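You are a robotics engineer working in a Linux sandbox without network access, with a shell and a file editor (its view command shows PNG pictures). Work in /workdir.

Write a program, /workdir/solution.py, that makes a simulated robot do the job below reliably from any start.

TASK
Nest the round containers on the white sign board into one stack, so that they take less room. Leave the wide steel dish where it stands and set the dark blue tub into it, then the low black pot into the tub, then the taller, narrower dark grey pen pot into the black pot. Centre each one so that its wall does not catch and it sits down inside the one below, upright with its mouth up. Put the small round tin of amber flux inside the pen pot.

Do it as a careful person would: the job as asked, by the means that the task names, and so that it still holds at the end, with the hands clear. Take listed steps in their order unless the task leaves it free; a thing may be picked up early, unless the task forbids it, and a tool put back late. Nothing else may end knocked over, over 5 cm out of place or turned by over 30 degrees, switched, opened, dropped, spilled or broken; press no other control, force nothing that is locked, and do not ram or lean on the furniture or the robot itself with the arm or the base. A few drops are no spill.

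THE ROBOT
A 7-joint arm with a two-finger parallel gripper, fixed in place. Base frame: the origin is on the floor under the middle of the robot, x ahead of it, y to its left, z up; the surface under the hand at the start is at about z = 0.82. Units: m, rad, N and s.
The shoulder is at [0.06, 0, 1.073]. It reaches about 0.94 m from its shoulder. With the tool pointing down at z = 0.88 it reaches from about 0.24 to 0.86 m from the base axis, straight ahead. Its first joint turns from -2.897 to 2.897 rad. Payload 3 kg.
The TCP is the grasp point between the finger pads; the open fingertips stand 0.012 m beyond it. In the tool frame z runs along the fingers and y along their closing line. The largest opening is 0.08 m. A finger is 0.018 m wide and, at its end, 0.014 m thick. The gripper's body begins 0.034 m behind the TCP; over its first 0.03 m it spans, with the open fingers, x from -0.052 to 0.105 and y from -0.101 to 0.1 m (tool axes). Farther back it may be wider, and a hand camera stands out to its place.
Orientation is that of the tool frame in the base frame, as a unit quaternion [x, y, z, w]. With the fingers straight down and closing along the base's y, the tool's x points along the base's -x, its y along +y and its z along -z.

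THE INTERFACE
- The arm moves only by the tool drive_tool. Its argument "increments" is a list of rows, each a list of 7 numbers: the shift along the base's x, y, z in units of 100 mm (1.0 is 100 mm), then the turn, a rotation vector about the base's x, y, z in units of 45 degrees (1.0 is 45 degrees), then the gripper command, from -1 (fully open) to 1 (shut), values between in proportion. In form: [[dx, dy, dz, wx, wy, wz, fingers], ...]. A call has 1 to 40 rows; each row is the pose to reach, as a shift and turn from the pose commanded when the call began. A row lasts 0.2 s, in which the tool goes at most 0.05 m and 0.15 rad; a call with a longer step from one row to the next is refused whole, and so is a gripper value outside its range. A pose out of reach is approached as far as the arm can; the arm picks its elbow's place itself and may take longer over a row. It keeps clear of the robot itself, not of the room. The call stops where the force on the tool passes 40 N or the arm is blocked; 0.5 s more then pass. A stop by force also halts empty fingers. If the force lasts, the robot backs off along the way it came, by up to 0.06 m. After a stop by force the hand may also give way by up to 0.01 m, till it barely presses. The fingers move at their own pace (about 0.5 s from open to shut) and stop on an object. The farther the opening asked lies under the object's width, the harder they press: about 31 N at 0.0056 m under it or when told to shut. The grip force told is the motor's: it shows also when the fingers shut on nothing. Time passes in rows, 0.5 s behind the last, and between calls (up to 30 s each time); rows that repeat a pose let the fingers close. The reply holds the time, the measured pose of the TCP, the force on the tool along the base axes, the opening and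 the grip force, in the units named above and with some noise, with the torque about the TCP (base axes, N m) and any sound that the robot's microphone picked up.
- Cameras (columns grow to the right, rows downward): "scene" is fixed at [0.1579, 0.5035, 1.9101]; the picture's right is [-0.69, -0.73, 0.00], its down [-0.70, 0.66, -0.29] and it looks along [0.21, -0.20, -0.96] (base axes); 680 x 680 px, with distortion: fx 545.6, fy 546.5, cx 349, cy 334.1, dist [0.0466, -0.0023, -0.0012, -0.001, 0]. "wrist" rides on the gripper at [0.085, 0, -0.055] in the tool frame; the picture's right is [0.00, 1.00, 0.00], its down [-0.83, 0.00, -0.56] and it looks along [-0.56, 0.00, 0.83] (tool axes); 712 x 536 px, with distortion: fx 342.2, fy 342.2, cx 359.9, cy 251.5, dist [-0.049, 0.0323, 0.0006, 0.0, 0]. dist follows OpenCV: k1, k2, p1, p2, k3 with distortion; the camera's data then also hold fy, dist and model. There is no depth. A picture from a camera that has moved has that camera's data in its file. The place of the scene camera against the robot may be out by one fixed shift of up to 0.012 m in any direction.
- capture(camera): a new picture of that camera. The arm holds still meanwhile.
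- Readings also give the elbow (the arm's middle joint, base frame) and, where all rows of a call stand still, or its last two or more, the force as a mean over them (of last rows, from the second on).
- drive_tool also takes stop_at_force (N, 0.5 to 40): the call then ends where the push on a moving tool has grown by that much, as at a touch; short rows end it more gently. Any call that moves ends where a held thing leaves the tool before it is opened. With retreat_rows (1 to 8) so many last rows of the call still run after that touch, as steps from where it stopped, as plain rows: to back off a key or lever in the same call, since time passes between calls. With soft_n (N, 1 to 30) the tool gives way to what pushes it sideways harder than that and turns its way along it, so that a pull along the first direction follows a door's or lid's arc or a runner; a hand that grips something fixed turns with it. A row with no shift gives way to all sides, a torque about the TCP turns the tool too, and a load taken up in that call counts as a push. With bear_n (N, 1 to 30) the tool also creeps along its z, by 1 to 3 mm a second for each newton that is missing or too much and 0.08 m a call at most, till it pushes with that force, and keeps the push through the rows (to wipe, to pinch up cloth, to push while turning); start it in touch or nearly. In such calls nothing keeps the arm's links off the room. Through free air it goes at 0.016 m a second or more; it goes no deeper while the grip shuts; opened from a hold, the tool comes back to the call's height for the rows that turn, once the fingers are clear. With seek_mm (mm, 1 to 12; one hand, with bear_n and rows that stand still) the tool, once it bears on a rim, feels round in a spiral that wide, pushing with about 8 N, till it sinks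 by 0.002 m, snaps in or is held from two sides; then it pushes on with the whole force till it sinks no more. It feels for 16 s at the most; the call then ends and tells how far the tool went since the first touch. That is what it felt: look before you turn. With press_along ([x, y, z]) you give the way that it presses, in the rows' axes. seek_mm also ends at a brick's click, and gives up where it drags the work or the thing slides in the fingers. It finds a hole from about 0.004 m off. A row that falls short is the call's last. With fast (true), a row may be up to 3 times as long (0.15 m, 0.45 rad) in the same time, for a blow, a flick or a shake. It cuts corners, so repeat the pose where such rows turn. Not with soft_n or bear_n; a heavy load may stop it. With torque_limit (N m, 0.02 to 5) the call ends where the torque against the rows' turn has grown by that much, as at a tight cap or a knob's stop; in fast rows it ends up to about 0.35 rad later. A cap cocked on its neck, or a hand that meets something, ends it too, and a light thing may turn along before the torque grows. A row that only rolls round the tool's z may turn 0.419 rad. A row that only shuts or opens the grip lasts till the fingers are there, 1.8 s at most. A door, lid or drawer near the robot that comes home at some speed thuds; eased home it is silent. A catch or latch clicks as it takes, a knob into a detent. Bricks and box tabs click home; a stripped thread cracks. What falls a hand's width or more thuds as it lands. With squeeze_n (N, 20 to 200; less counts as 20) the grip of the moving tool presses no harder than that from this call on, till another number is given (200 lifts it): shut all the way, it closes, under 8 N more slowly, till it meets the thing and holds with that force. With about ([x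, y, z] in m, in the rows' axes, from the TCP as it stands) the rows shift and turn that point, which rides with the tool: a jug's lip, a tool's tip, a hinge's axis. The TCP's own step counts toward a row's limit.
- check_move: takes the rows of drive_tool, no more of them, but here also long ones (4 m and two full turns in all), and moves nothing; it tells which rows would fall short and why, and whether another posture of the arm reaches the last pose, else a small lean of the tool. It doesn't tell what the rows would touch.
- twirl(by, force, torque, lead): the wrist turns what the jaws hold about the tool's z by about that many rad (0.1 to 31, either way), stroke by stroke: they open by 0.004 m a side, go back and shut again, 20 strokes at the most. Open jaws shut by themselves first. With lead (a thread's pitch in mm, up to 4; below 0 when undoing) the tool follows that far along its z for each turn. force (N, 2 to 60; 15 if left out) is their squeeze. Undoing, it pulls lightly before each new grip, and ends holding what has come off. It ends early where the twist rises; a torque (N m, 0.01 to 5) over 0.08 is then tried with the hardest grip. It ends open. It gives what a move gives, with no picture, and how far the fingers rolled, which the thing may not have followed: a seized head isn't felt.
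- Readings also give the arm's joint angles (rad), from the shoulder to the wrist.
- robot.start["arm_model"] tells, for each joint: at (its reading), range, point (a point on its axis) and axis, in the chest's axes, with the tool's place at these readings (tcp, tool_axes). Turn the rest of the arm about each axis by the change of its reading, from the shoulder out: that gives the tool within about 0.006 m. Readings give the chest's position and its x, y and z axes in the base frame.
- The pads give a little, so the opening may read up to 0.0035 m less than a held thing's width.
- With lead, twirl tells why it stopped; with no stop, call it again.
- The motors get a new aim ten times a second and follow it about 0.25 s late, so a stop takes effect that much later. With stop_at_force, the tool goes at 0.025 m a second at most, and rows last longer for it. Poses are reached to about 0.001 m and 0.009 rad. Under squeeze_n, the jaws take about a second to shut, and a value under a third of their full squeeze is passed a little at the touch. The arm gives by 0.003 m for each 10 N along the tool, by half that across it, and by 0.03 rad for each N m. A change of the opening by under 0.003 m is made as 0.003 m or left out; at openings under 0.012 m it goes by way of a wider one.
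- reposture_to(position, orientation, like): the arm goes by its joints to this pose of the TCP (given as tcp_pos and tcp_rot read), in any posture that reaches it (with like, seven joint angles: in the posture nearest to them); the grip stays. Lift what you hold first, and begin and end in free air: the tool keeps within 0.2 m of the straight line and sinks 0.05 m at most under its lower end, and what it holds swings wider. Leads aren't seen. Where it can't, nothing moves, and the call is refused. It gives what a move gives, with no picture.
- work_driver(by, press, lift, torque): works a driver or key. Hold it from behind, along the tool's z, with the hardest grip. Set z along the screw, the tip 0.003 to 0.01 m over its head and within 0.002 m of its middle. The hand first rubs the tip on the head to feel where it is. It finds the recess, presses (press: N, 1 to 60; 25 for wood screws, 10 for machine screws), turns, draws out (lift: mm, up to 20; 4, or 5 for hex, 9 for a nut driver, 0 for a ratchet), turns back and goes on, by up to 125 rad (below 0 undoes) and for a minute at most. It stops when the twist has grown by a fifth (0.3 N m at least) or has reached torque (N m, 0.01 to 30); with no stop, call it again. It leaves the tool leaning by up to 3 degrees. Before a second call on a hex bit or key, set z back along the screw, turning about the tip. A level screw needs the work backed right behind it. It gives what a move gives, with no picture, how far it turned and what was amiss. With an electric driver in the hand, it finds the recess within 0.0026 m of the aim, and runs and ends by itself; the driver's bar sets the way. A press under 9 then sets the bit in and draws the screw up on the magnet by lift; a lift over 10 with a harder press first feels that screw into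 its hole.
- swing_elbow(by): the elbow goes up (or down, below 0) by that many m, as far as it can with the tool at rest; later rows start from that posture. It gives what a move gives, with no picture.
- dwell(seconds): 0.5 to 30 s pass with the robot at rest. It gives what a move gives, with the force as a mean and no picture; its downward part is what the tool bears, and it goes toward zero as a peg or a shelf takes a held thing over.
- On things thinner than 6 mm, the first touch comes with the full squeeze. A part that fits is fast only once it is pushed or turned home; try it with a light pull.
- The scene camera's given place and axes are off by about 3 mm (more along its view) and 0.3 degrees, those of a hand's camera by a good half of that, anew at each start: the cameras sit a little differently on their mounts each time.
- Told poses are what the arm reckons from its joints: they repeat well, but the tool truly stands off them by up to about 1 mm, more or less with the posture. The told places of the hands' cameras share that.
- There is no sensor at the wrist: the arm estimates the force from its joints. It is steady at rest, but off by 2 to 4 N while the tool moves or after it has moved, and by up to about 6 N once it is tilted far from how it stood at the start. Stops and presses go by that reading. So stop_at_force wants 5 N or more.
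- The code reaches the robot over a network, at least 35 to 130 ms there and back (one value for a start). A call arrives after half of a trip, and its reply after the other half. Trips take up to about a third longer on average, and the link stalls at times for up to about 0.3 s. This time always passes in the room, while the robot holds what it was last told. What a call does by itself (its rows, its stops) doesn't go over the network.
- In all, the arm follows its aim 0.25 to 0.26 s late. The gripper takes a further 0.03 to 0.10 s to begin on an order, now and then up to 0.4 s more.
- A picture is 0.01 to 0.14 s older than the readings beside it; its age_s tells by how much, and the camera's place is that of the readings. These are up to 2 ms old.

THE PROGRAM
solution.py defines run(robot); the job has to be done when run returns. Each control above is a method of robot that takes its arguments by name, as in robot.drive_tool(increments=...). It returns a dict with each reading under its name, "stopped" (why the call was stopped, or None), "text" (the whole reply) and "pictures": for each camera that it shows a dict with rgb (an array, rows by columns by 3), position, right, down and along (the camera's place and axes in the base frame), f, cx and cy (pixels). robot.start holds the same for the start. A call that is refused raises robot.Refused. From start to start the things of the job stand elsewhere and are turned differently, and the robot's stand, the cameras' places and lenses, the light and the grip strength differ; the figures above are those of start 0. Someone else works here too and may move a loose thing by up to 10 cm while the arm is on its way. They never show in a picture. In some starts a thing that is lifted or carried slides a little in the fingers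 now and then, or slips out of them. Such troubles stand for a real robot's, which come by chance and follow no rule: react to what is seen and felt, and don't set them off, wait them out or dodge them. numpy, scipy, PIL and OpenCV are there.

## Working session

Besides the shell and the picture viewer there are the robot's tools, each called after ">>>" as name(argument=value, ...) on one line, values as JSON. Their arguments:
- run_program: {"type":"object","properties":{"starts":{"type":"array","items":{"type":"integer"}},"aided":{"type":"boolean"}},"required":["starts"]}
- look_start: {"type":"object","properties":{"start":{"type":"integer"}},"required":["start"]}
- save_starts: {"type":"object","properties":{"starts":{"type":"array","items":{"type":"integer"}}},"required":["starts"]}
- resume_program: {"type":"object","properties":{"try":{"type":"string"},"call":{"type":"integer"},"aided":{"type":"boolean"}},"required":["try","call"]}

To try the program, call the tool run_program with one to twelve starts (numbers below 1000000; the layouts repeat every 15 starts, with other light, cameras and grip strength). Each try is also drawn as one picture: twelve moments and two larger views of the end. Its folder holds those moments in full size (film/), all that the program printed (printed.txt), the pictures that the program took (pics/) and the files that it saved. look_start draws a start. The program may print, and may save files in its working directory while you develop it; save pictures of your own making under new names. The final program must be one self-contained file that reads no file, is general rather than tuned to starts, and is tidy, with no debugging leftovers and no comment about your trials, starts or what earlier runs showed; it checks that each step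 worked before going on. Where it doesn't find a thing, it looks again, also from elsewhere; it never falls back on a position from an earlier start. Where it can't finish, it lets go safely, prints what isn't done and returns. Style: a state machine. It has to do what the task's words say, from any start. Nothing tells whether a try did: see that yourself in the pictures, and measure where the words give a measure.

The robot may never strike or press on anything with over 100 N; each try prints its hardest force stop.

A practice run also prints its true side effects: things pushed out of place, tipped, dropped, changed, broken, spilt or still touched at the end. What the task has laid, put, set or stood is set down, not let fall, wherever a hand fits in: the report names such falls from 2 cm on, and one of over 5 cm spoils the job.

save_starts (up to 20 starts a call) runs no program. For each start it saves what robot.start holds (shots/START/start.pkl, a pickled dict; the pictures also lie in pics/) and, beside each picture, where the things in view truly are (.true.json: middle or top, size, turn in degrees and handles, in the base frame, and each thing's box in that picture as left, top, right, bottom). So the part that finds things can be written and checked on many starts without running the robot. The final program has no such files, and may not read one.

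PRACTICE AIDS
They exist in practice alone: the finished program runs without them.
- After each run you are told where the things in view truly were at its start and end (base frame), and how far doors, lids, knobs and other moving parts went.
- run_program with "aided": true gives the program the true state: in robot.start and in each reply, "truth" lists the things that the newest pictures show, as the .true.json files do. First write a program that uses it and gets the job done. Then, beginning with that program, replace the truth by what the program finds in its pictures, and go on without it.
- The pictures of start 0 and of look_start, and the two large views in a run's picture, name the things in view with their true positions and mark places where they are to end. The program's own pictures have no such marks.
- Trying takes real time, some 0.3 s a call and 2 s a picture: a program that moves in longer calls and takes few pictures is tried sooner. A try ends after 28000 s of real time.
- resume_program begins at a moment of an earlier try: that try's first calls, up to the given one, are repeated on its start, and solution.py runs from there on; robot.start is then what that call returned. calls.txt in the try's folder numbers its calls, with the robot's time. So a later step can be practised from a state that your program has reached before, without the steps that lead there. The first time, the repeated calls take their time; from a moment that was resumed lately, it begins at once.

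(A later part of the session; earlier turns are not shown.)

View /tmp/m0.png

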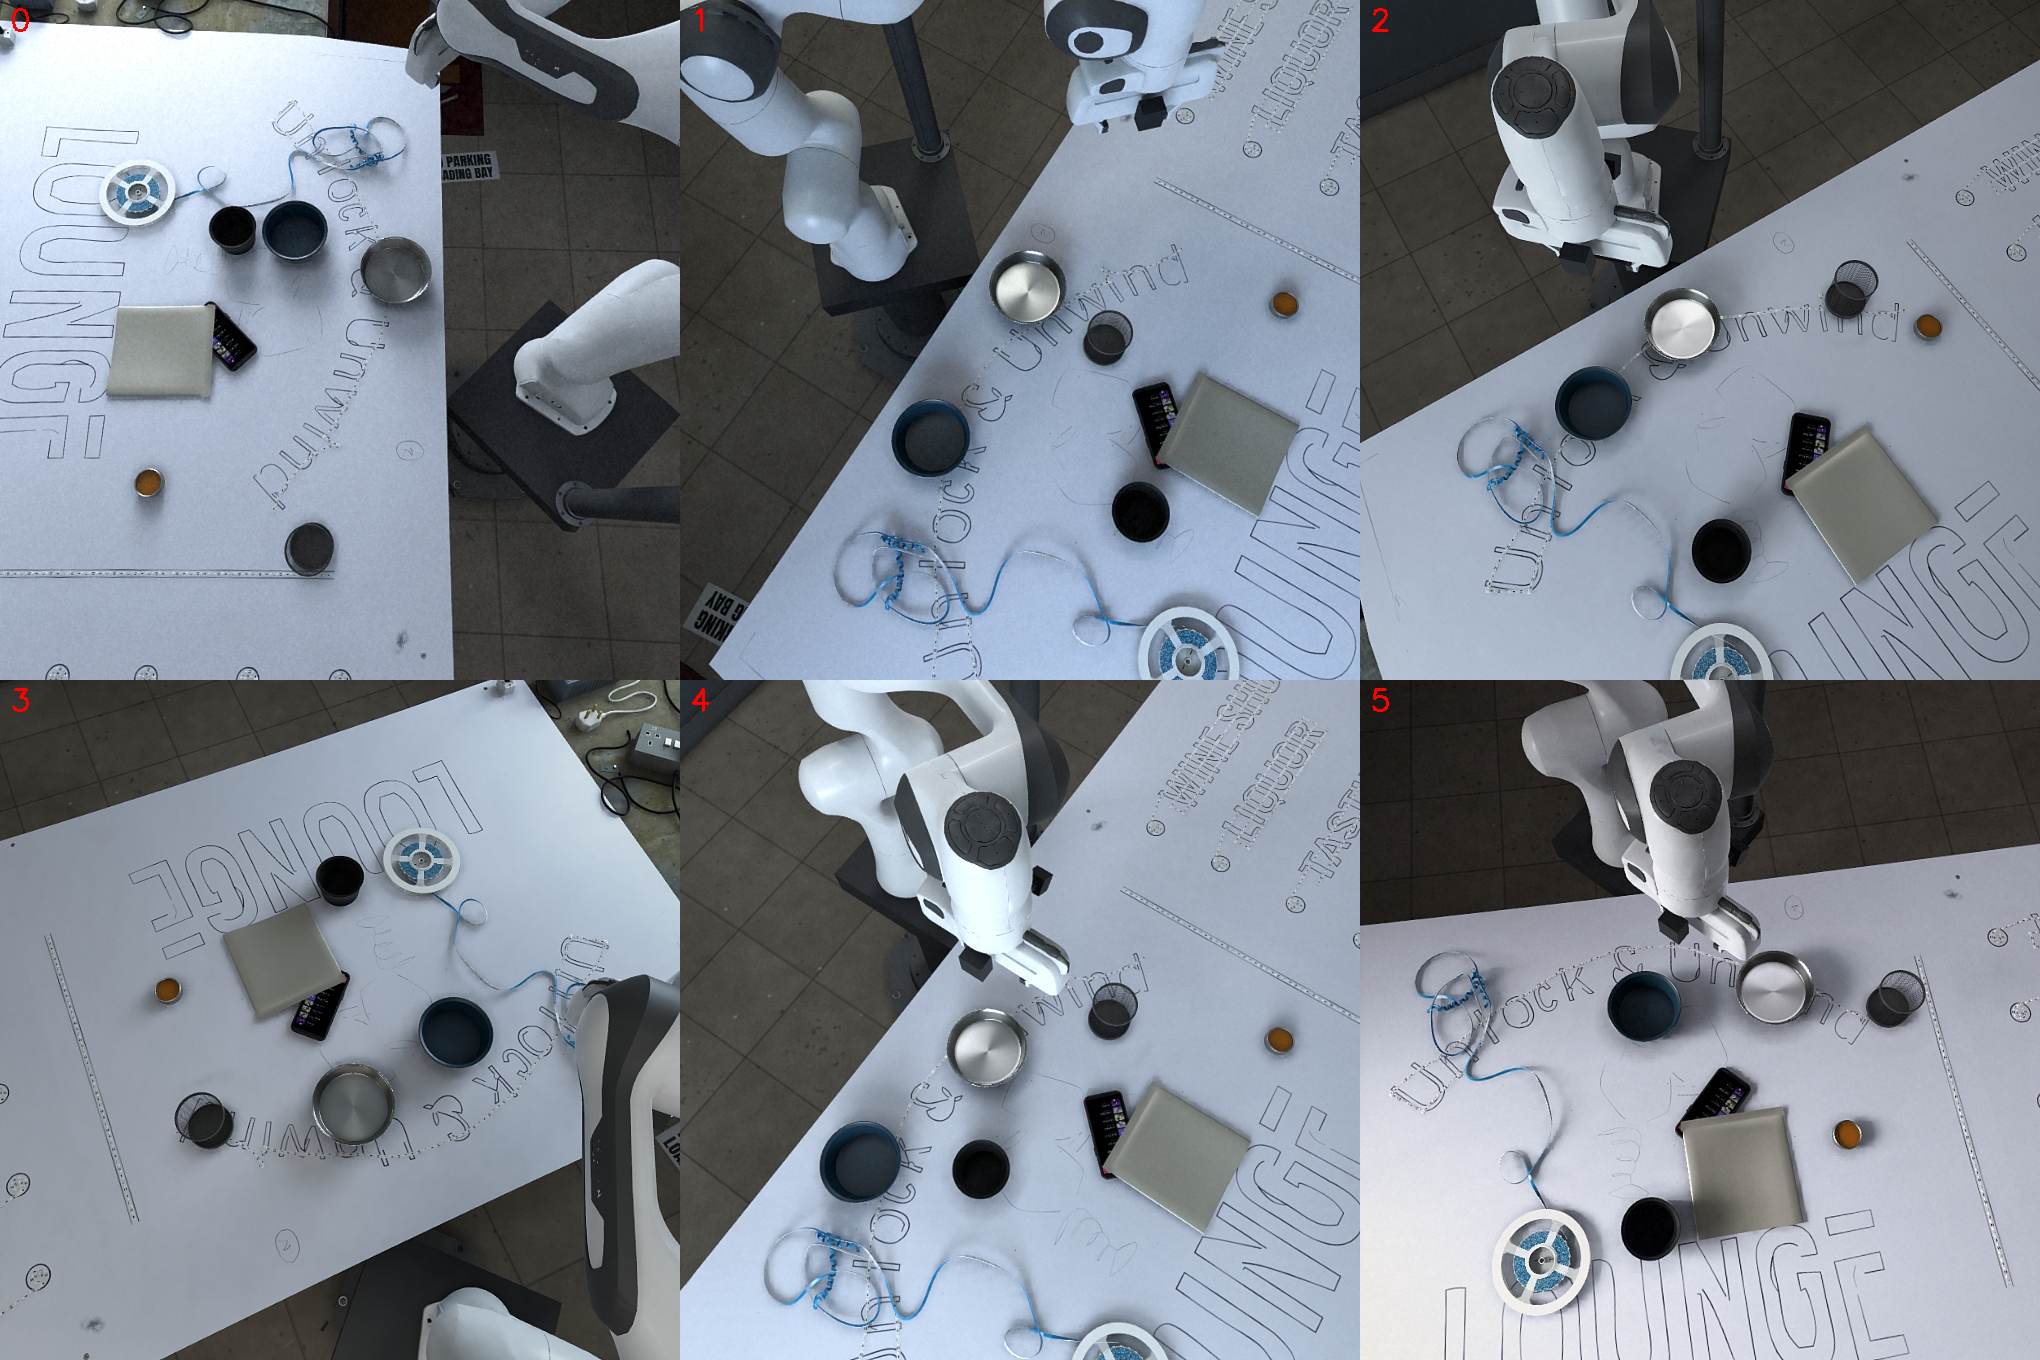

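View /tmp/m1.png

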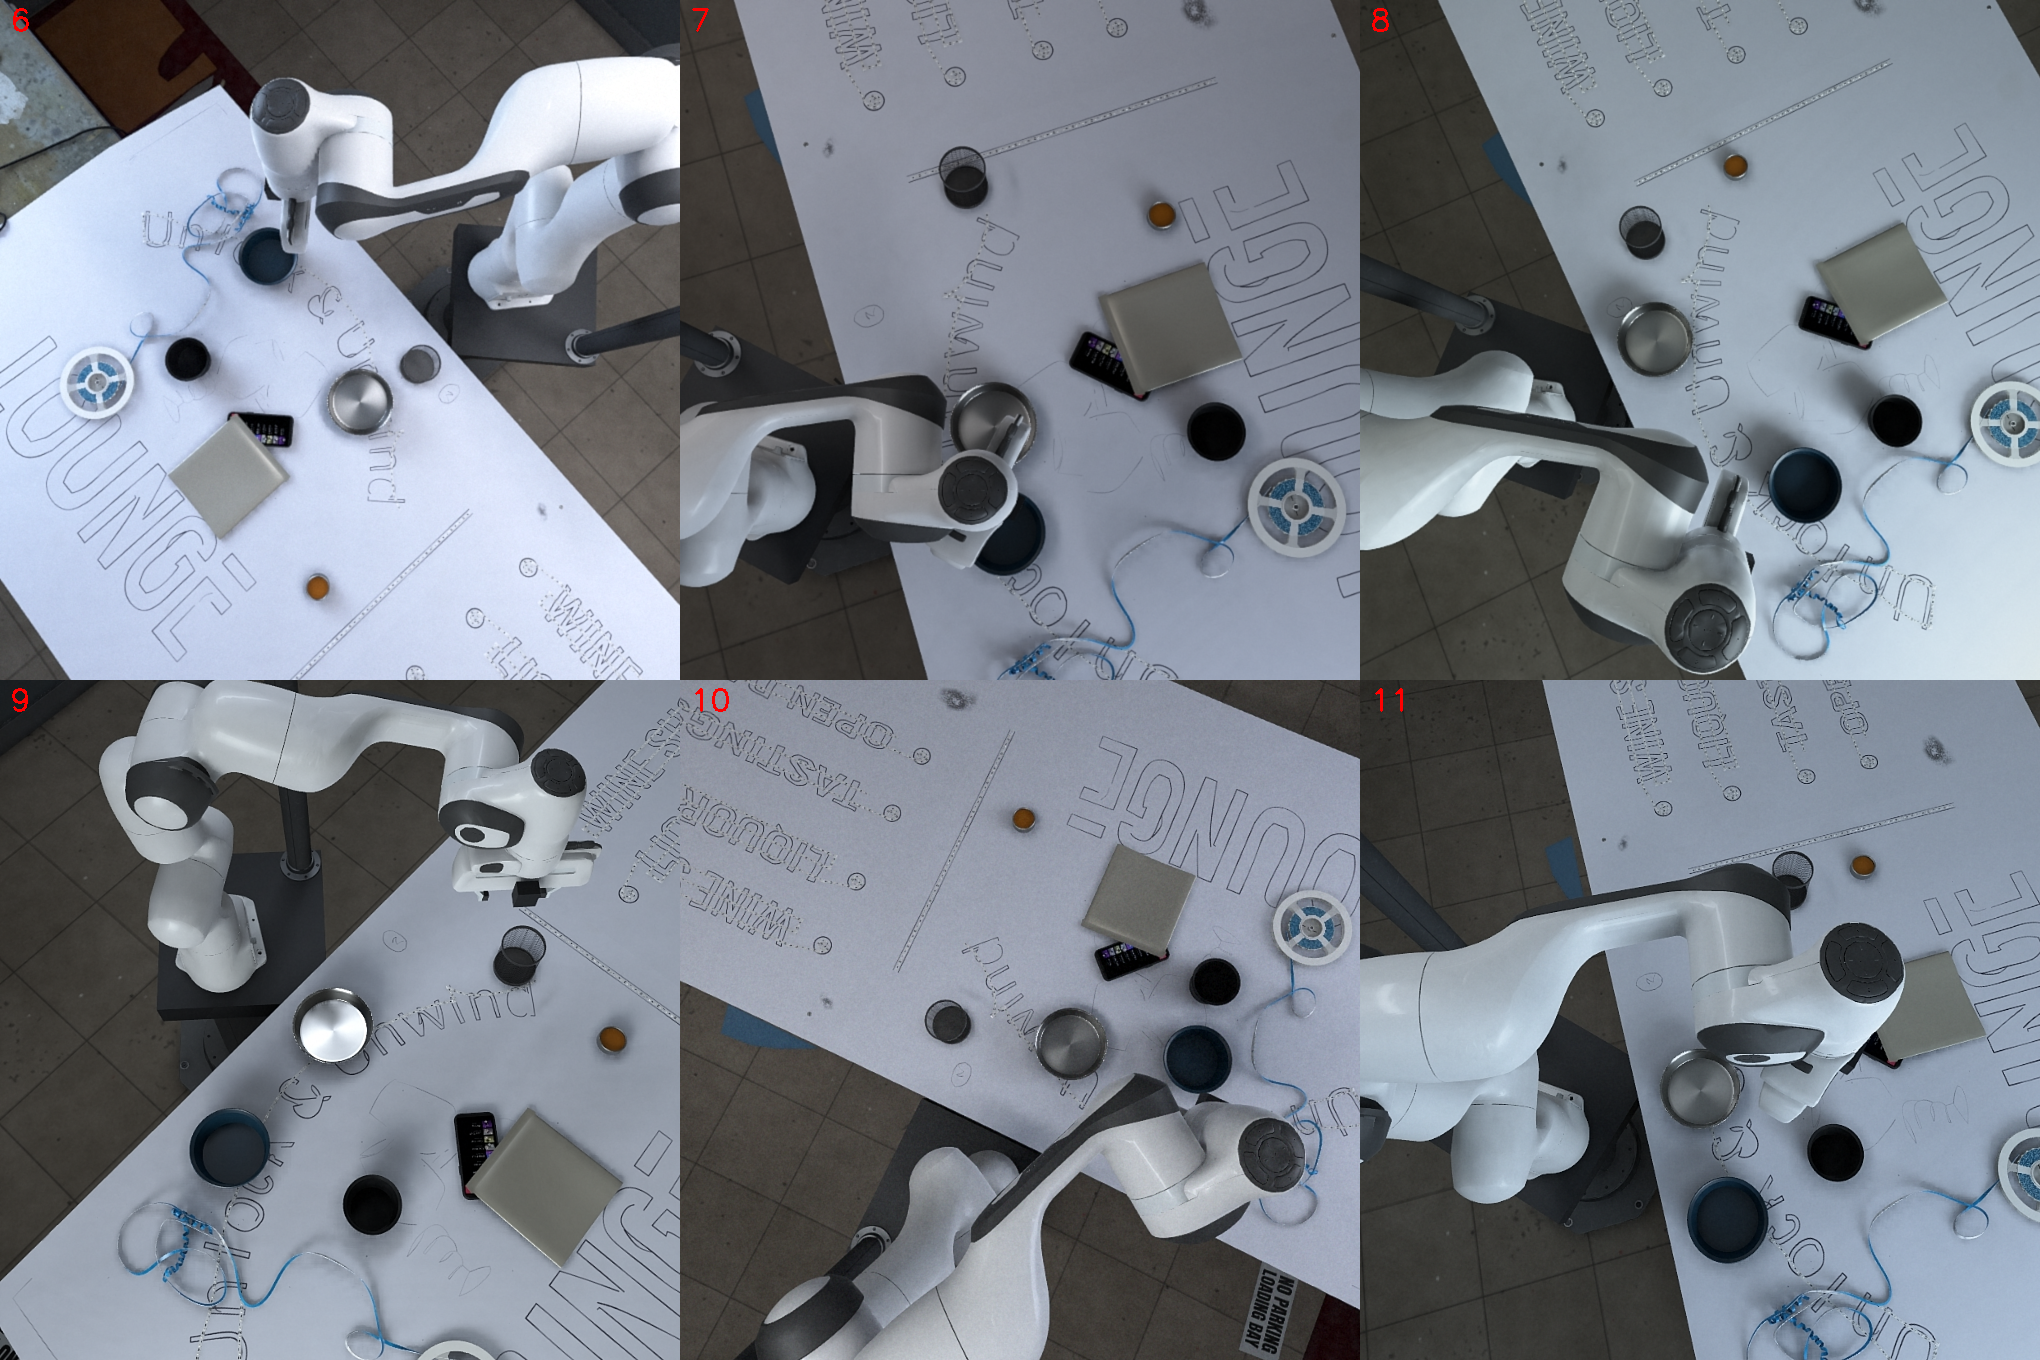

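View /tmp/m2.png

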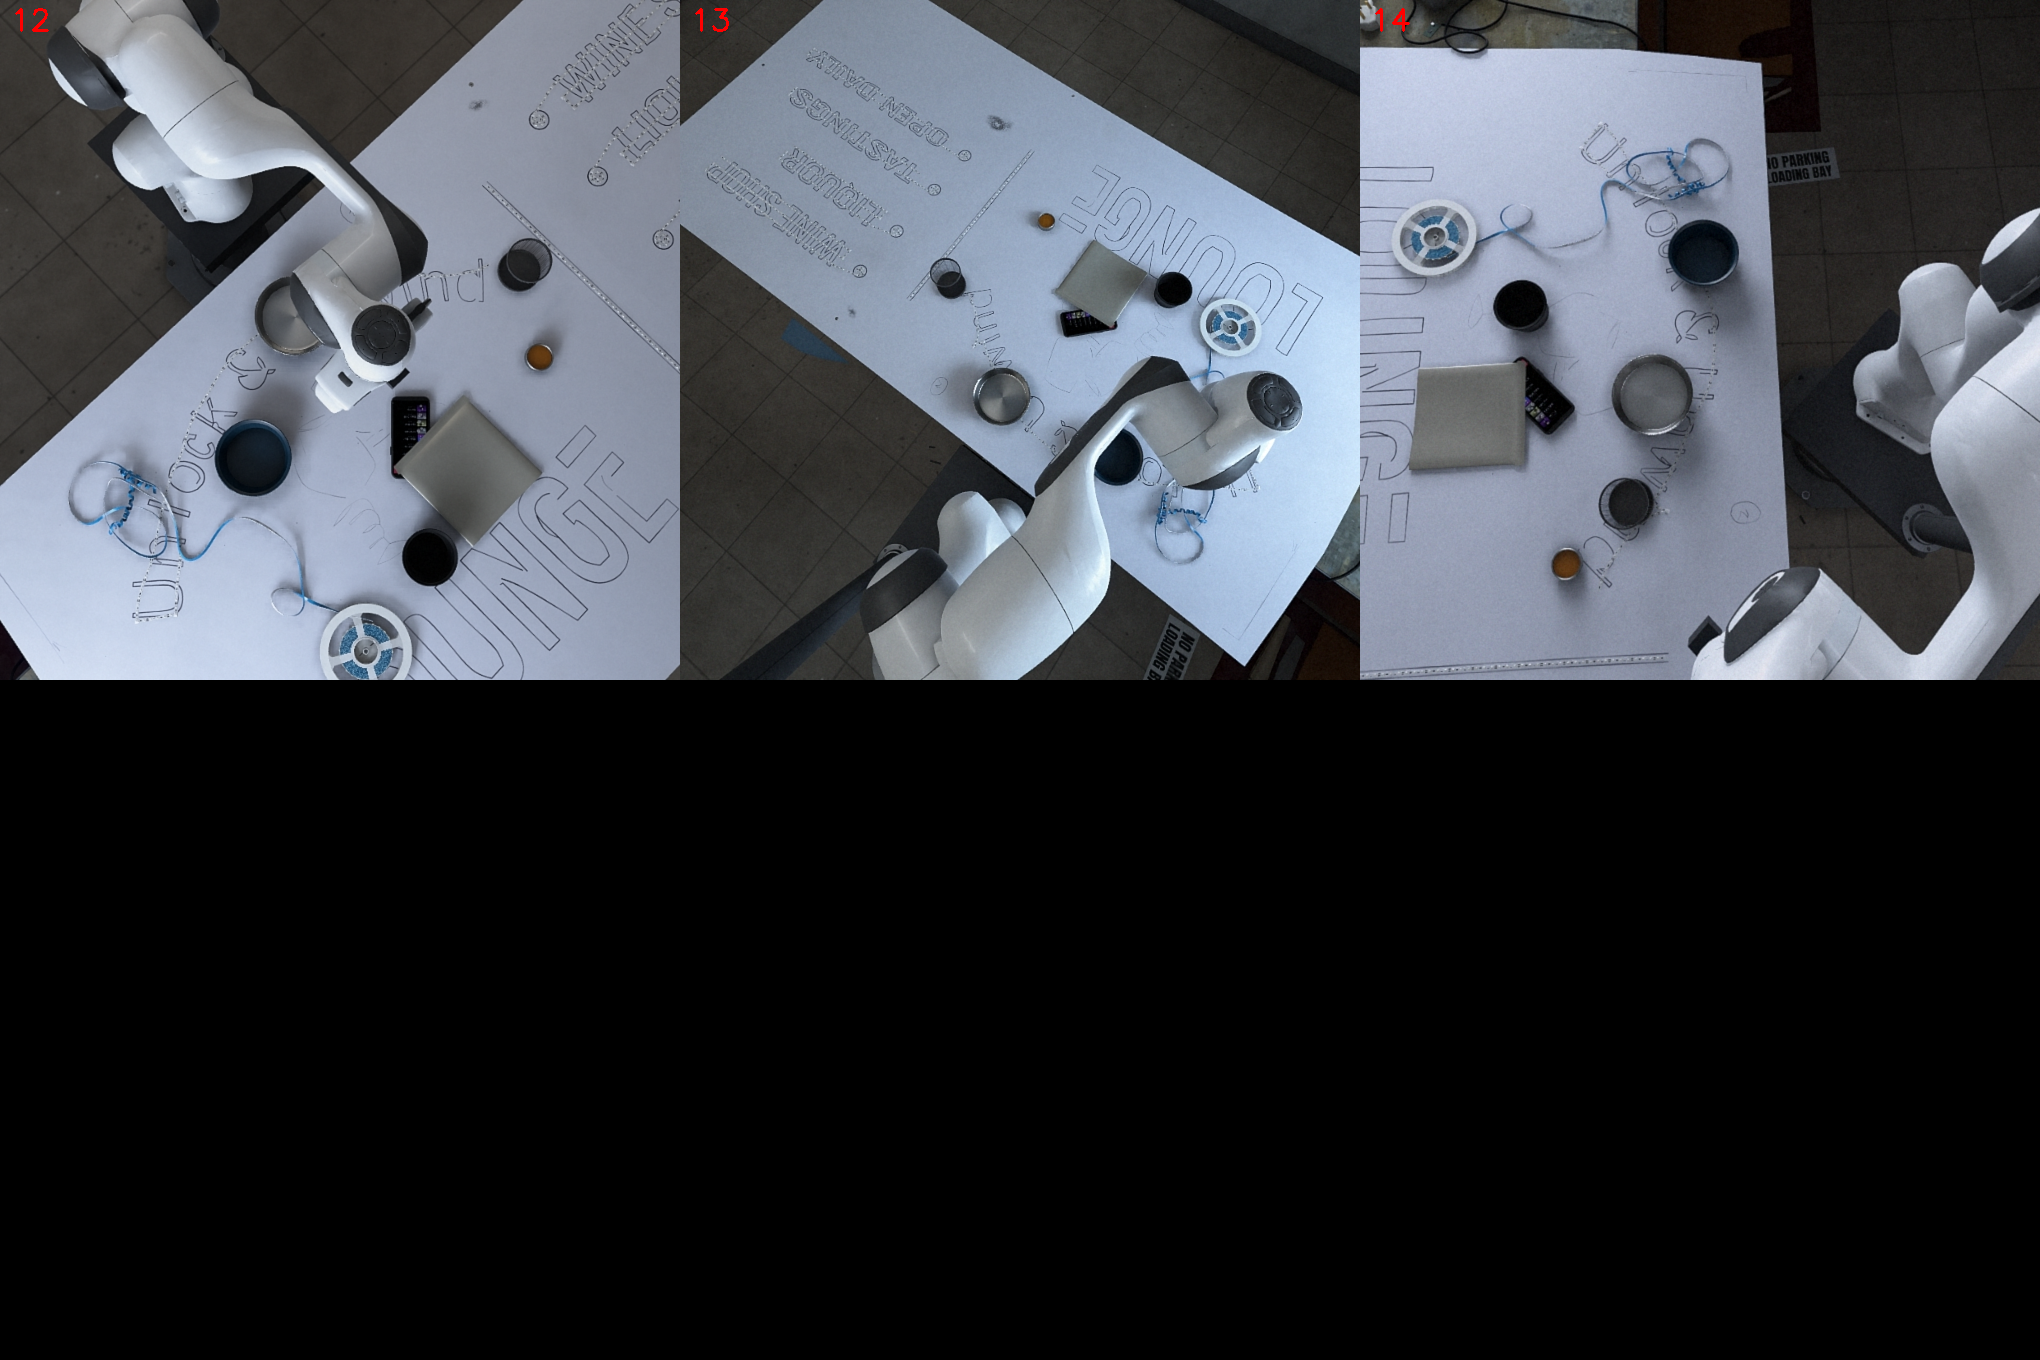

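```bash
cd /workdir; python3 -c "
import json,pickle,numpy as np
for i in range(20):
    t=json.load(open(f'shots/{i}/pics/000_scene.true.json'))
    s=pickle.load(open(f'shots/{i}/start.pkl','rb'))
    print(i,s['tcp_pos'],s['tcp_rot'],s['chest position'],s['scene']['position'] if 'scene' in s else s['pictures']['scene']['position'], s['joint angles'])
    for o in t['things']:
        if 'size' in o: print('    %-20s'%o['name'],o['centre'],o['size'],o['yaw'],o['tilt'],o['foot_top_z'],'r=%.3f'%np.hypot(o['centre'][0]-0.06,o['centre'][1]), 'box' in o)
"
```

```text
0 [0.5212, -0.0608, 1.2185] [-0.001, 1.0, 0.0, 0.001] [-0.0001, -0.0001, 1.0731] [0.1579 0.5035 1.9101] [-0.086, -0.302, -0.04, 2.018, -0.01, 1.424, -0.122]
    blue plastic tub     [0.636, 0.212, 0.843] [0.14, 0.136, 0.047] -45.0 0 [0.82, 0.867] r=0.614 True
    steel parts dish     [0.426, 0.118, 0.842] [0.15, 0.146, 0.042] 177.0 1 [0.819, 0.865] r=0.385 True
    black scrap pot      [0.728, 0.306, 0.847] [0.1, 0.098, 0.054] -46.0 0 [0.82, 0.874] r=0.735 True
    pen pot              [0.146, 0.61, 0.869] [0.08, 0.08, 0.098] -157.0 0 [0.82, 0.918] r=0.616 True
    tin of rosin flux    [0.442, 0.759, 0.828] [0.052, 0.052, 0.016] 101.0 0 [0.82, 0.836] r=0.850 True
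1 [0.1641, 0.4761, 1.1866] [0.0, 1.0, 0.0, 0.0] [0.0, 0.0001, 1.0731] [0.6559 0.1984 1.9349] [1.312, -0.236, 0.04, 2.033, 0.009, 1.344, 1.347]
    blue plastic tub     [0.503, 0.056, 0.844] [0.14, 0.136, 0.047] -167.0 1 [0.819, 0.869] r=0.447 True
    steel parts dish     [0.263, 0.293, 0.841] [0.15, 0.146, 0.042] 151.0 0 [0.82, 0.862] r=0.356 True
    black scrap pot      [0.713, 0.382, 0.847] [0.1, 0.098, 0.054] -154.0 0 [0.82, 0.874] r=0.757 True
    pen pot              [0.402, 0.411, 0.869] [0.08, 0.08, 0.098] 109.0 0 [0.82, 0.918] r=0.535 True
    tin of rosin flux    [0.41, 0.774, 0.828] [0.052, 0.052, 0.016] 89.0 0 [0.82, 0.836] r=0.849 True
2 [0.4175, 0.1482, 1.228] [0.0, 1.0, 0.0, 0.0] [-0.0001, 0.0, 1.0729] [0.7343 0.3674 1.8826] [0.309, -0.538, 0.063, 2.196, 0.033, 1.484, 0.36]
    blue plastic tub     [0.54, 0.106, 0.845] [0.14, 0.136, 0.047] 46.0 1 [0.819, 0.87] r=0.492 True
    steel parts dish     [0.35, 0.228, 0.842] [0.15, 0.146, 0.042] -156.0 2 [0.819, 0.866] r=0.369 True
    black scrap pot      [0.735, 0.389, 0.847] [0.1, 0.098, 0.054] -34.0 0 [0.82, 0.874] r=0.779 True
    pen pot              [0.213, 0.536, 0.87] [0.08, 0.08, 0.098] -170.0 2 [0.82, 0.92] r=0.557 True
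    tin of rosin flux    [0.24, 0.704, 0.828] [0.052, 0.052, 0.016] -59.0 0 [0.82, 0.836] r=0.727 True
3 [0.4456, 0.0231, 1.2374] [-0.001, 1.0, -0.001, 0.001] [-0.0002, 0.0001, 1.073] [0.1455 0.2667 1.878 ] [0.01, -0.538, 0.038, 2.171, 0.017, 1.506, 0.04]
    blue plastic tub     [0.53, 0.207, 0.843] [0.14, 0.136, 0.047] -122.0 0 [0.82, 0.867] r=0.514 True
    steel parts dish     [0.334, 0.337, 0.841] [0.15, 0.146, 0.042] -137.0 0 [0.82, 0.862] r=0.434 True
    black scrap pot      [0.761, 0.535, 0.847] [0.1, 0.098, 0.054] -139.0 0 [0.82, 0.874] r=0.882 True
    pen pot              [0.207, 0.566, 0.87] [0.08, 0.08, 0.098] -177.0 1 [0.82, 0.92] r=0.585 True
    tin of rosin flux    [0.414, 0.762, 0.828] [0.052, 0.052, 0.016] -65.0 0 [0.82, 0.836] r=0.840 True
4 [0.2903, 0.4373, 1.2279] [0.0, 1.0, 0.0, 0.0] [-0.0, 0.0001, 1.073] [0.5536 0.6572 1.9725] [1.044, -0.209, 0.037, 1.901, 0.009, 1.45, 1.08]
    blue plastic tub     [0.616, 0.355, 0.844] [0.14, 0.136, 0.047] 49.0 1 [0.82, 0.869] r=0.660 True
    steel parts dish     [0.324, 0.415, 0.842] [0.15, 0.146, 0.042] 21.0 1 [0.819, 0.864] r=0.492 True
    black scrap pot      [0.51, 0.536, 0.847] [0.1, 0.098, 0.054] 63.0 0 [0.82, 0.874] r=0.700 True
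    pen pot              [0.138, 0.573, 0.869] [0.08, 0.08, 0.098] 70.0 0 [0.82, 0.918] r=0.578 True
    tin of rosin flux    [-0.007, 0.865, 0.828] [0.052, 0.052, 0.016] -101.0 0 [0.82, 0.836] r=0.868 True
5 [0.283, 0.393, 1.1666] [-0.001, 1.0, 0.0, 0.0] [-0.0, -0.0002, 1.0731] [0.5579 0.6389 1.9157] [1.021, -0.342, 0.03, 2.187, 0.01, 1.297, 1.045]
    blue plastic tub     [0.364, 0.326, 0.843] [0.14, 0.136, 0.047] -101.0 0 [0.82, 0.867] r=0.446 True
    steel parts dish     [0.182, 0.5, 0.842] [0.15, 0.146, 0.042] 76.0 1 [0.819, 0.864] r=0.515 True
    black scrap pot      [0.662, 0.585, 0.847] [0.1, 0.098, 0.054] -140.0 0 [0.82, 0.874] r=0.839 True
    pen pot              [0.07, 0.695, 0.87] [0.08, 0.08, 0.098] 96.0 1 [0.82, 0.92] r=0.695 True
    tin of rosin flux    [0.324, 0.767, 0.828] [0.052, 0.052, 0.016] 71.0 0 [0.82, 0.836] r=0.811 True
    black smartphone     [0.436, 0.544, 0.825] [0.074, 0.154, 0.01] -89.0 0 [0.82, 0.829] r=0.661 True
6 [0.5177, 0.0338, 1.1865] [0.0, 1.0, -0.001, 0.0] [0.0001, 0.0, 1.073] [0.4063 0.3704 2.0057] [0.059, -0.323, 0.012, 2.119, 0.003, 1.344, 0.072]
    blue plastic tub     [0.629, 0.036, 0.844] [0.14, 0.136, 0.047] -104.0 1 [0.82, 0.869] r=0.570 True
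    steel parts dish     [0.386, 0.356, 0.841] [0.15, 0.146, 0.042] 153.0 0 [0.82, 0.862] r=0.483 True
    black scrap pot      [0.784, 0.293, 0.847] [0.1, 0.098, 0.054] 38.0 0 [0.82, 0.874] r=0.781 True
    pen pot              [0.259, 0.263, 0.869] [0.08, 0.08, 0.098] -52.0 0 [0.82, 0.918] r=0.330 True
    tin of rosin flux    [0.446, 0.763, 0.828] [0.052, 0.052, 0.016] -180.0 0 [0.82, 0.836] r=0.855 True
7 [0.4188, 0.1861, 1.153] [-0.002, 1.0, 0.0, 0.0] [-0.0001, -0.0, 1.073] [0.4647 0.2085 2.2944] [0.435, -0.489, 0.037, 2.349, 0.017, 1.281, 0.461]
    blue plastic tub     [0.463, 0.131, 0.844] [0.14, 0.136, 0.047] -55.0 1 [0.82, 0.869] r=0.424 True
    steel parts dish     [0.366, 0.281, 0.841] [0.15, 0.146, 0.042] -48.0 0 [0.82, 0.862] r=0.415 True
    black scrap pot      [0.708, 0.443, 0.847] [0.1, 0.098, 0.054] 22.0 0 [0.82, 0.874] r=0.785 True
    pen pot              [0.115, 0.648, 0.869] [0.08, 0.08, 0.098] 138.0 0 [0.82, 0.918] r=0.650 True
    tin of rosin flux    [0.46, 0.762, 0.828] [0.052, 0.052, 0.016] -135.0 0 [0.82, 0.836] r=0.861 True
    black smartphone     [0.506, 0.474, 0.825] [0.074, 0.154, 0.01] -89.0 0 [0.82, 0.829] r=0.651 True
8 [0.4453, -0.0112, 1.1895] [-0.001, 1.0, 0.0, 0.0] [0.0001, -0.0, 1.073] [0.3852 0.1601 1.9505] [-0.002, -0.55, -0.023, 2.306, -0.012, 1.388, -0.019]
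    blue plastic tub     [0.606, 0.077, 0.843] [0.14, 0.136, 0.047] 70.0 0 [0.82, 0.867] r=0.551 True
    steel parts dish     [0.24, 0.243, 0.841] [0.15, 0.146, 0.042] -155.0 0 [0.82, 0.862] r=0.302 True
    black scrap pot      [0.73, 0.25, 0.847] [0.1, 0.098, 0.054] 38.0 0 [0.82, 0.874] r=0.715 True
    pen pot              [0.145, 0.434, 0.869] [0.08, 0.08, 0.098] -93.0 0 [0.82, 0.918] r=0.442 True
    tin of rosin flux    [0.27, 0.645, 0.828] [0.052, 0.052, 0.016] -136.0 0 [0.82, 0.836] r=0.678 True
9 [0.1722, 0.5134, 1.1681] [0.0, 1.0, 0.0, 0.0] [0.0002, -0.0002, 1.0731] [0.7863 0.2348 2.2383] [1.346, -0.117, 0.009, 1.955, 0.002, 1.304, 1.354]
    blue plastic tub     [0.479, 0.037, 0.844] [0.14, 0.136, 0.047] 109.0 1 [0.819, 0.87] r=0.421 True
    steel parts dish     [0.26, 0.225, 0.842] [0.15, 0.146, 0.042] 162.0 1 [0.819, 0.865] r=0.301 True
    black scrap pot      [0.59, 0.277, 0.847] [0.1, 0.098, 0.054] 17.0 0 [0.82, 0.874] r=0.598 True
    pen pot              [0.142, 0.583, 0.869] [0.08, 0.08, 0.098] 24.0 0 [0.82, 0.918] r=0.589 True
    tin of rosin flux    [0.304, 0.745, 0.828] [0.052, 0.052, 0.016] 57.0 0 [0.82, 0.836] r=0.784 True
10 [0.3359, -0.2287, 1.1583] [0.0, 1.0, 0.0, 0.0] [-0.0, -0.0, 1.0731] [0.2976 0.0156 1.9664] [-0.497, -0.648, -0.155, 2.447, -0.096, 1.337, -0.6]
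    blue plastic tub     [0.488, -0.28, 0.843] [0.14, 0.136, 0.047] -92.0 0 [0.82, 0.867] r=0.511 True
    steel parts dish     [0.407, -0.033, 0.841] [0.15, 0.146, 0.042] -156.0 0 [0.82, 0.862] r=0.349 True
    black scrap pot      [0.65, -0.25, 0.847] [0.1, 0.098, 0.054] -90.0 0 [0.82, 0.874] r=0.641 True
    pen pot              [0.338, 0.213, 0.869] [0.08, 0.08, 0.098] -6.0 0 [0.82, 0.918] r=0.350 True
    tin of rosin flux    [0.819, 0.27, 0.828] [0.052, 0.052, 0.016] 80.0 0 [0.82, 0.836] r=0.806 True
11 [0.4105, 0.2589, 1.2382] [0.0, 1.0, 0.0, 0.001] [-0.0001, -0.0002, 1.073] [0.3962 0.0381 1.9466] [0.555, -0.386, 0.066, 2.044, 0.024, 1.482, 0.613]
    blue plastic tub     [0.435, 0.04, 0.844] [0.14, 0.136, 0.047] -127.0 1 [0.82, 0.869] r=0.377 True
    steel parts dish     [0.277, 0.213, 0.842] [0.15, 0.146, 0.042] 179.0 1 [0.818, 0.866] r=0.304 True
    black scrap pot      [0.544, 0.233, 0.847] [0.1, 0.098, 0.054] 1.0 0 [0.82, 0.874] r=0.537 True
    pen pot              [0.219, 0.673, 0.869] [0.08, 0.08, 0.098] 123.0 0 [0.82, 0.918] r=0.692 True
    tin of rosin flux    [0.331, 0.806, 0.828] [0.052, 0.052, 0.016] -69.0 0 [0.82, 0.836] r=0.850 True
12 [0.5539, -0.0489, 1.1476] [0.0, 1.0, 0.0, 0.0] [0.0001, 0.0, 1.0732] [ 0.6032 -0.1572  2.3077] [-0.061, -0.201, -0.035, 2.096, -0.007, 1.246, -0.093]
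    blue plastic tub     [0.518, -0.308, 0.843] [0.14, 0.136, 0.047] -173.0 0 [0.82, 0.867] r=0.552 True
    steel parts dish     [0.379, -0.073, 0.842] [0.15, 0.146, 0.042] 77.0 2 [0.819, 0.866] r=0.327 True
    black scrap pot      [0.865, -0.199, 0.847] [0.1, 0.098, 0.054] -98.0 0 [0.82, 0.874] r=0.829 True
    pen pot              [0.61, 0.3, 0.869] [0.08, 0.08, 0.098] 26.0 0 [0.82, 0.918] r=0.626 True
    tin of rosin flux    [0.754, 0.207, 0.828] [0.052, 0.052, 0.016] -137.0 0 [0.82, 0.836] r=0.724 True
    black smartphone     [0.693, -0.073, 0.825] [0.074, 0.154, 0.01] -134.0 0 [0.82, 0.829] r=0.637 True
13 [0.4783, -0.1452, 1.1784] [0.0, 1.0, 0.0, 0.0] [0.0, -0.0001, 1.0731] [0.2612 0.0534 1.9638] [-0.309, -0.372, -0.023, 2.185, -0.009, 1.328, -0.326]
    blue plastic tub     [0.378, -0.126, 0.844] [0.14, 0.136, 0.047] 117.0 1 [0.82, 0.869] r=0.342 True
    steel parts dish     [0.329, 0.191, 0.842] [0.15, 0.146, 0.042] 121.0 1 [0.819, 0.865] r=0.330 True
    black scrap pot      [0.843, -0.012, 0.847] [0.1, 0.098, 0.054] 116.0 0 [0.82, 0.874] r=0.783 True
    pen pot              [0.498, 0.505, 0.87] [0.08, 0.08, 0.098] -85.0 1 [0.82, 0.92] r=0.668 True
    tin of rosin flux    [0.822, 0.403, 0.828] [0.052, 0.052, 0.016] 8.0 0 [0.82, 0.836] r=0.862 True
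14 [0.038, 0.5221, 1.1361] [-0.001, 1.0, 0.0, 0.0] [-0.0001, 0.0001, 1.0731] [0.1825 0.4055 1.8907] [1.068, -0.134, 0.518, 2.035, 0.072, 1.225, 1.557]
    blue plastic tub     [0.5, 0.09, 0.845] [0.14, 0.136, 0.047] -73.0 1 [0.819, 0.87] r=0.449 True
    steel parts dish     [0.375, 0.356, 0.841] [0.15, 0.146, 0.042] -91.0 0 [0.82, 0.862] r=0.475 True
    black scrap pot      [0.674, 0.409, 0.847] [0.1, 0.098, 0.054] -21.0 0 [0.82, 0.874] r=0.738 True
    pen pot              [0.27, 0.519, 0.87] [0.08, 0.08, 0.098] -113.0 1 [0.82, 0.92] r=0.560 True
    tin of rosin flux    [0.277, 0.666, 0.828] [0.052, 0.052, 0.016] 115.0 0 [0.82, 0.836] r=0.700 True
15 [0.4045, 0.0325, 1.135] [0.0, 1.0, 0.0, 0.0] [0.0001, -0.0001, 1.0732] [0.2723 0.5309 2.2873] [0.056, -0.679, 0.031, 2.534, 0.019, 1.285, 0.075]
    blue plastic tub     [0.636, 0.212, 0.843] [0.14, 0.136, 0.047] -45.0 0 [0.82, 0.867] r=0.614 True
    steel parts dish     [0.426, 0.118, 0.842] [0.15, 0.146, 0.042] 176.0 1 [0.819, 0.865] r=0.385 True
    black scrap pot      [0.728, 0.305, 0.847] [0.1, 0.098, 0.054] -46.0 0 [0.82, 0.874] r=0.734 True
    pen pot              [0.146, 0.61, 0.869] [0.08, 0.08, 0.098] -157.0 0 [0.82, 0.918] r=0.616 True
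    tin of rosin flux    [0.442, 0.759, 0.828] [0.052, 0.052, 0.016] 101.0 0 [0.82, 0.836] r=0.850 True
16 [0.2844, 0.4327, 1.2379] [0.0, 1.0, 0.0, 0.001] [-0.0001, -0.0001, 1.073] [0.3338 0.0354 1.9316] [1.042, -0.229, 0.045, 1.894, 0.009, 1.475, 1.084]
    blue plastic tub     [0.503, 0.056, 0.844] [0.14, 0.136, 0.047] -167.0 1 [0.819, 0.869] r=0.447 True
    steel parts dish     [0.263, 0.293, 0.841] [0.15, 0.146, 0.042] 151.0 0 [0.82, 0.862] r=0.356 True
    black scrap pot      [0.713, 0.382, 0.847] [0.1, 0.098, 0.054] -154.0 0 [0.82, 0.874] r=0.757 True
    pen pot              [0.402, 0.411, 0.869] [0.08, 0.08, 0.098] 109.0 0 [0.82, 0.918] r=0.535 True
    tin of rosin flux    [0.41, 0.774, 0.828] [0.052, 0.052, 0.016] 89.0 0 [0.82, 0.836] r=0.849 True
17 [0.3796, 0.1496, 1.2103] [-0.001, 1.0, 0.0, 0.0] [0.0, 0.0, 1.0731] [0.5134 0.4743 2.2956] [0.321, -0.651, 0.086, 2.323, 0.052, 1.471, 0.382]
    blue plastic tub     [0.54, 0.106, 0.845] [0.14, 0.136, 0.047] 46.0 1 [0.819, 0.87] r=0.492 True
    steel parts dish     [0.35, 0.228, 0.842] [0.15, 0.146, 0.042] -156.0 2 [0.819, 0.866] r=0.369 True
    black scrap pot      [0.735, 0.389, 0.847] [0.1, 0.098, 0.054] -34.0 0 [0.82, 0.874] r=0.779 True
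    pen pot              [0.213, 0.536, 0.87] [0.08, 0.08, 0.098] -170.0 2 [0.82, 0.92] r=0.557 True
    tin of rosin flux    [0.24, 0.704, 0.828] [0.052, 0.052, 0.016] -59.0 0 [0.82, 0.836] r=0.727 True
18 [0.4006, 0.0889, 1.1886] [0.0, 1.0, 0.0, 0.0] [0.0001, 0.0, 1.073] [0.7502 0.5681 1.8607] [0.213, -0.658, 0.031, 2.384, 0.019, 1.417, 0.234]
    blue plastic tub     [0.53, 0.207, 0.843] [0.14, 0.136, 0.047] -121.0 0 [0.82, 0.867] r=0.514 True
    steel parts dish     [0.334, 0.337, 0.841] [0.15, 0.146, 0.042] -137.0 0 [0.82, 0.862] r=0.434 True
    black scrap pot      [0.761, 0.535, 0.847] [0.1, 0.098, 0.054] -139.0 0 [0.82, 0.874] r=0.882 True
    pen pot              [0.207, 0.566, 0.87] [0.08, 0.08, 0.098] -177.0 1 [0.82, 0.92] r=0.585 True
    tin of rosin flux    [0.414, 0.762, 0.828] [0.052, 0.052, 0.016] -65.0 0 [0.82, 0.836] r=0.840 True
19 [0.3652, 0.3265, 1.1438] [-0.001, 1.0, 0.0, -0.001] [0.0001, -0.0001, 1.073] [0.4833 0.7779 2.3231] [0.789, -0.351, 0.026, 2.253, 0.01, 1.239, 0.81]
    blue plastic tub     [0.616, 0.355, 0.844] [0.14, 0.136, 0.047] 49.0 1 [0.82, 0.869] r=0.660 True
    steel parts dish     [0.324, 0.415, 0.842] [0.15, 0.146, 0.042] 21.0 1 [0.819, 0.864] r=0.492 True
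    black scrap pot      [0.51, 0.536, 0.847] [0.1, 0.098, 0.054] 63.0 0 [0.82, 0.874] r=0.700 True
    pen pot              [0.138, 0.573, 0.869] [0.08, 0.08, 0.098] 70.0 0 [0.82, 0.918] r=0.578 True
    tin of rosin flux    [-0.007, 0.865, 0.828] [0.052, 0.052, 0.016] -101.0 0 [0.82, 0.836] r=0.868 True
```

```bash
mkdir -p /workdir/dev; cd /workdir; cat > dev/base.py <<'EOF'
import numpy as np, pickle
from scipy.spatial.transform import Rotation as Rot
def down(yaw, tilt=0.0):
    # camera looks toward heading yaw; tilt>0 leans the fingers toward the heading
    R0=np.diag([-1.,1.,-1.])
    return Rot.from_euler('z',yaw).as_matrix()@Rot.from_euler('y',-tilt).as_matrix()@R0
class A:
    def __init__(s,robot):
        s.r=robot; s.last=robot.start; s.g=-1.0; s.log=[]
        s.p=np.array(s.last['tcp_pos']); s.R=Rot.from_quat(s.last['tcp_rot']).as_matrix()
    def meas(s): return np.array(s.last['tcp_pos']),Rot.from_quat(s.last['tcp_rot']).as_matrix()
    def move(s,p=None,R=None,g=None,step=0.04,hold=0,**kw):
        p=s.p if p is None else np.array(p,float); R=s.R if R is None else R
        if g is not None: s.g=g
        d=p-s.p; w=Rot.from_matrix(R@s.R.T).as_rotvec()
        n=max(1,int(np.ceil(max(np.linalg.norm(d)/step,np.linalg.norm(w)/0.13))))
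        rows=[list(d*k/n*10)+list(w*k/n/(np.pi/4))+[s.g] for k in range(1,n+1)]
        rows+= [rows[-1]]*hold
        s.last=s.r.drive_tool(increments=[[float(x) for x in r] for r in rows],**kw)
        if s.last['stopped']: s.p,s.R=s.meas()
        else: s.p,s.R=p,R
        l=s.last
        print('mv',np.round(p,4),'->',l['tcp_pos'],l['tcp_rot'],'F',l['contact_force'],'T',l['torque'],'w',l['width'],l['grip_force'],l['stopped'],'t',l['time'],list(l.get('pictures',{}) or {}))
        return l
    def cap(s,c='wrist',tag=''):
        r=s.r.capture(camera=c); r['tag']=tag; s.log.append(r); return r
    def save(s): pickle.dump(s.log,open('log.pkl','wb'))
def truth(r,name):
    for t in r['truth']:
        if name in t['name']: return t
def width_cmd(w): return 1-2*w/0.08
EOF
cat dev/base.py > solution.py; cat >> solution.py <<'EOF'
def run(robot):
    a=A(robot)
    print(robot.start.keys()); print(robot.start['truth'])
    print([x for x in dir(robot) if not x.startswith('_')])
    T={n:np.array(truth(robot.start,n)['centre']) for n in ['tub','dish','scrap pot','pen pot','tin']}
    first=True
    for n in ['tub','scrap pot','dish','pen pot','tin']:
        c=T[n]; yaw=np.arctan2(c[1],c[0]-0.06); u=np.array([np.cos(yaw),np.sin(yaw),0])
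        top=2*c[2]-0.82
        for back,h,tilt in [(0.0,0.08,0),(0.10,0.03,0.35)]:
            if n=='tin' and back==0: h=0.02
            p=c-u*back; p[2]=top+h+ (0.05 if tilt else 0)
            a.move([a.p[0],a.p[1],1.05])
            a.move([p[0],p[1],1.05],down(yaw,tilt))
            l=a.move(p,hold=1)
            if first: print(l['text']); print(l.keys())
            r=a.cap('wrist',n)
            if first: print(r['text']); print(r.keys())
            first=False
    a.move([a.p[0],a.p[1],1.05])
    a.save()
EOF
```

```text
(no output)
```

>>> run_program(starts=[14], aided=true)

```text
start 14: the program ran to its end; ended at 50 s after 41 calls; force stops 1, the hardest at 40 N; side effects: none; picture: runs/002_start14/film.png
truly, at the start (base frame, m): blue plastic tub middle [0.5, 0.09, 0.845], turned -73.0 degrees; steel parts dish middle [0.375, 0.356, 0.841], turned -91.0 degrees; black scrap pot middle [0.674, 0.409, 0.847], turned -21.0 degrees; pen pot middle [0.27, 0.519, 0.87], turned -113.0 degrees; tin of rosin flux middle [0.277, 0.666, 0.828], turned 115.0 degrees
truly, at the end (base frame, m): blue plastic tub middle [0.5, 0.09, 0.845], turned -73.0 degrees; steel parts dish middle [0.375, 0.356, 0.841], turned -91.0 degrees; black scrap pot middle [0.674, 0.409, 0.847], turned -21.0 degrees; pen pot middle [0.269, 0.52, 0.87], turned -112.0 degrees; tin of rosin flux middle [0.362, 0.662, 0.828], turned 115.0 degrees; black smartphone middle [0.542, 0.509, 0.825], turned -89.0 degrees; silver foil pouch middle [0.603, 0.62, 0.825]
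truly, parts that move: black smartphone side button slides from 0 (shut) to 1 (open) mm: -0 at the start, -0 to -0 on the way, -0 at the end
[0.3751, 0.3549, 1.0493] [-0.409, 0.912, 0.001, 0.001] F [1.2, -0.9, -0.9] T [0.02, -0.03, 0.0] w 0.08 0.1 None t 28.0 []
mv [0.3087 0.2811 1.05  ] -> [0.3083, 0.2808, 1.0489] [-0.404, 0.898, 0.07, 0.16] F [0.4, -3.2, -0.5] T [0.23, 0.11, 0.07] w 0.08 0.0 None t 29.5 []
mv [0.3087 0.2811 0.942 ] -> [0.3085, 0.2803, 0.942] [-0.405, 0.897, 0.07, 0.16] F [0.6, -0.9, -0.2] T [0.01, -0.03, 0.25] w 0.08 0.1 None t 30.9 []
mv [0.3087 0.2811 1.05  ] -> [0.3084, 0.2803, 1.05] [-0.405, 0.897, 0.07, 0.16] F [0.6, -1.7, -2.1] T [0.23, 0.08, -0.1] w 0.08 0.1 None t 32.1 []
mv [0.27  0.519 1.05 ] -> [0.2704, 0.518, 1.0504] [-0.557, 0.83, 0.001, 0.0] F [1.4, -1.1, -2.1] T [0.06, 0.18, -0.09] w 0.08 0.1 None t 34.8 []
mv [0.27  0.519 1.   ] -> [0.2702, 0.5194, 1.0003] [-0.557, 0.83, 0.001, 0.0] F [-0.8, -2.6, 0.0] T [0.23, -0.23, 0.05] w 0.08 0.0 None t 36.7 []
mv [0.27  0.519 1.05 ] -> [0.27, 0.5184, 1.0499] [-0.557, 0.83, 0.001, 0.0] F [1.3, -1.7, 0.6] T [0.06, 0.07, -0.02] w 0.08 0.1 None t 37.7 []
mv [0.2325 0.4263 1.05  ] -> [0.2324, 0.4256, 1.0503] [-0.551, 0.816, 0.098, 0.144] F [-0.2, -2.2, -0.3] T [0.08, -0.12, 0.0] w 0.08 0.0 None t 39.0 []
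mv [0.2325 0.4263 1.    ] -> [0.2326, 0.4261, 1.0004] [-0.551, 0.816, 0.098, 0.144] F [0.6, -3.5, -0.6] T [0.34, 0.15, 0.14] w 0.08 0.0 None t 40.1 []
mv [0.2325 0.4263 1.05  ] -> [0.2329, 0.4255, 1.0499] [-0.551, 0.816, 0.098, 0.144] F [0.1, -1.6, -0.3] T [0.01, 0.01, -0.04] w 0.08 0.2 None t 41.2 []
mv [0.277 0.666 1.05 ] -> [0.2768, 0.6659, 1.0508] [-0.588, 0.809, -0.001, 0.002] F [1.4, -1.4, 0.1] T [0.08, 0.11, -0.01] w 0.08 0.1 None t 43.1 []
mv [0.277 0.666 0.856] -> [0.2772, 0.6659, 0.8561] [-0.587, 0.81, 0.0, -0.001] F [0.8, -0.3, 1.2] T [0.07, -0.02, -0.01] w 0.08 0.1 None t 44.9 []
mv [0.277 0.666 1.05 ] -> [0.2764, 0.6651, 1.0497] [-0.588, 0.809, -0.001, -0.001] F [-0.9, -1.8, 0.3] T [0.06, 0.0, 0.23] w 0.08 0.0 None t 46.5 []
mv [0.246  0.5709 1.05  ] -> [0.2456, 0.5701, 1.0496] [-0.577, 0.797, 0.103, 0.143] F [-1.6, -1.8, 0.1] T [0.21, -0.21, 0.05] w 0.08 0.1 None t 47.6 []
mv [0.246  0.5709 0.916 ] -> [0.2474, 0.5709, 0.9325] [-0.578, 0.797, 0.101, 0.143] F [0.0, -0.1, 1.0] T [-0.14, -0.14, 0.09] w 0.08 0.1 stopped in row 5: the force on the tool passed its limit at 40 N (the readings are from after the stop); the commanded pose is now the measured one t 49.1 []
mv [0.2474 0.5709 1.05  ] -> [0.2473, 0.5707, 1.0495] [-0.577, 0.798, 0.102, 0.142] F [0.7, -2.4, -0.7] T [0.17, -0.06, 0.12] w 0.08 0.0 None t 50.4 []
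```

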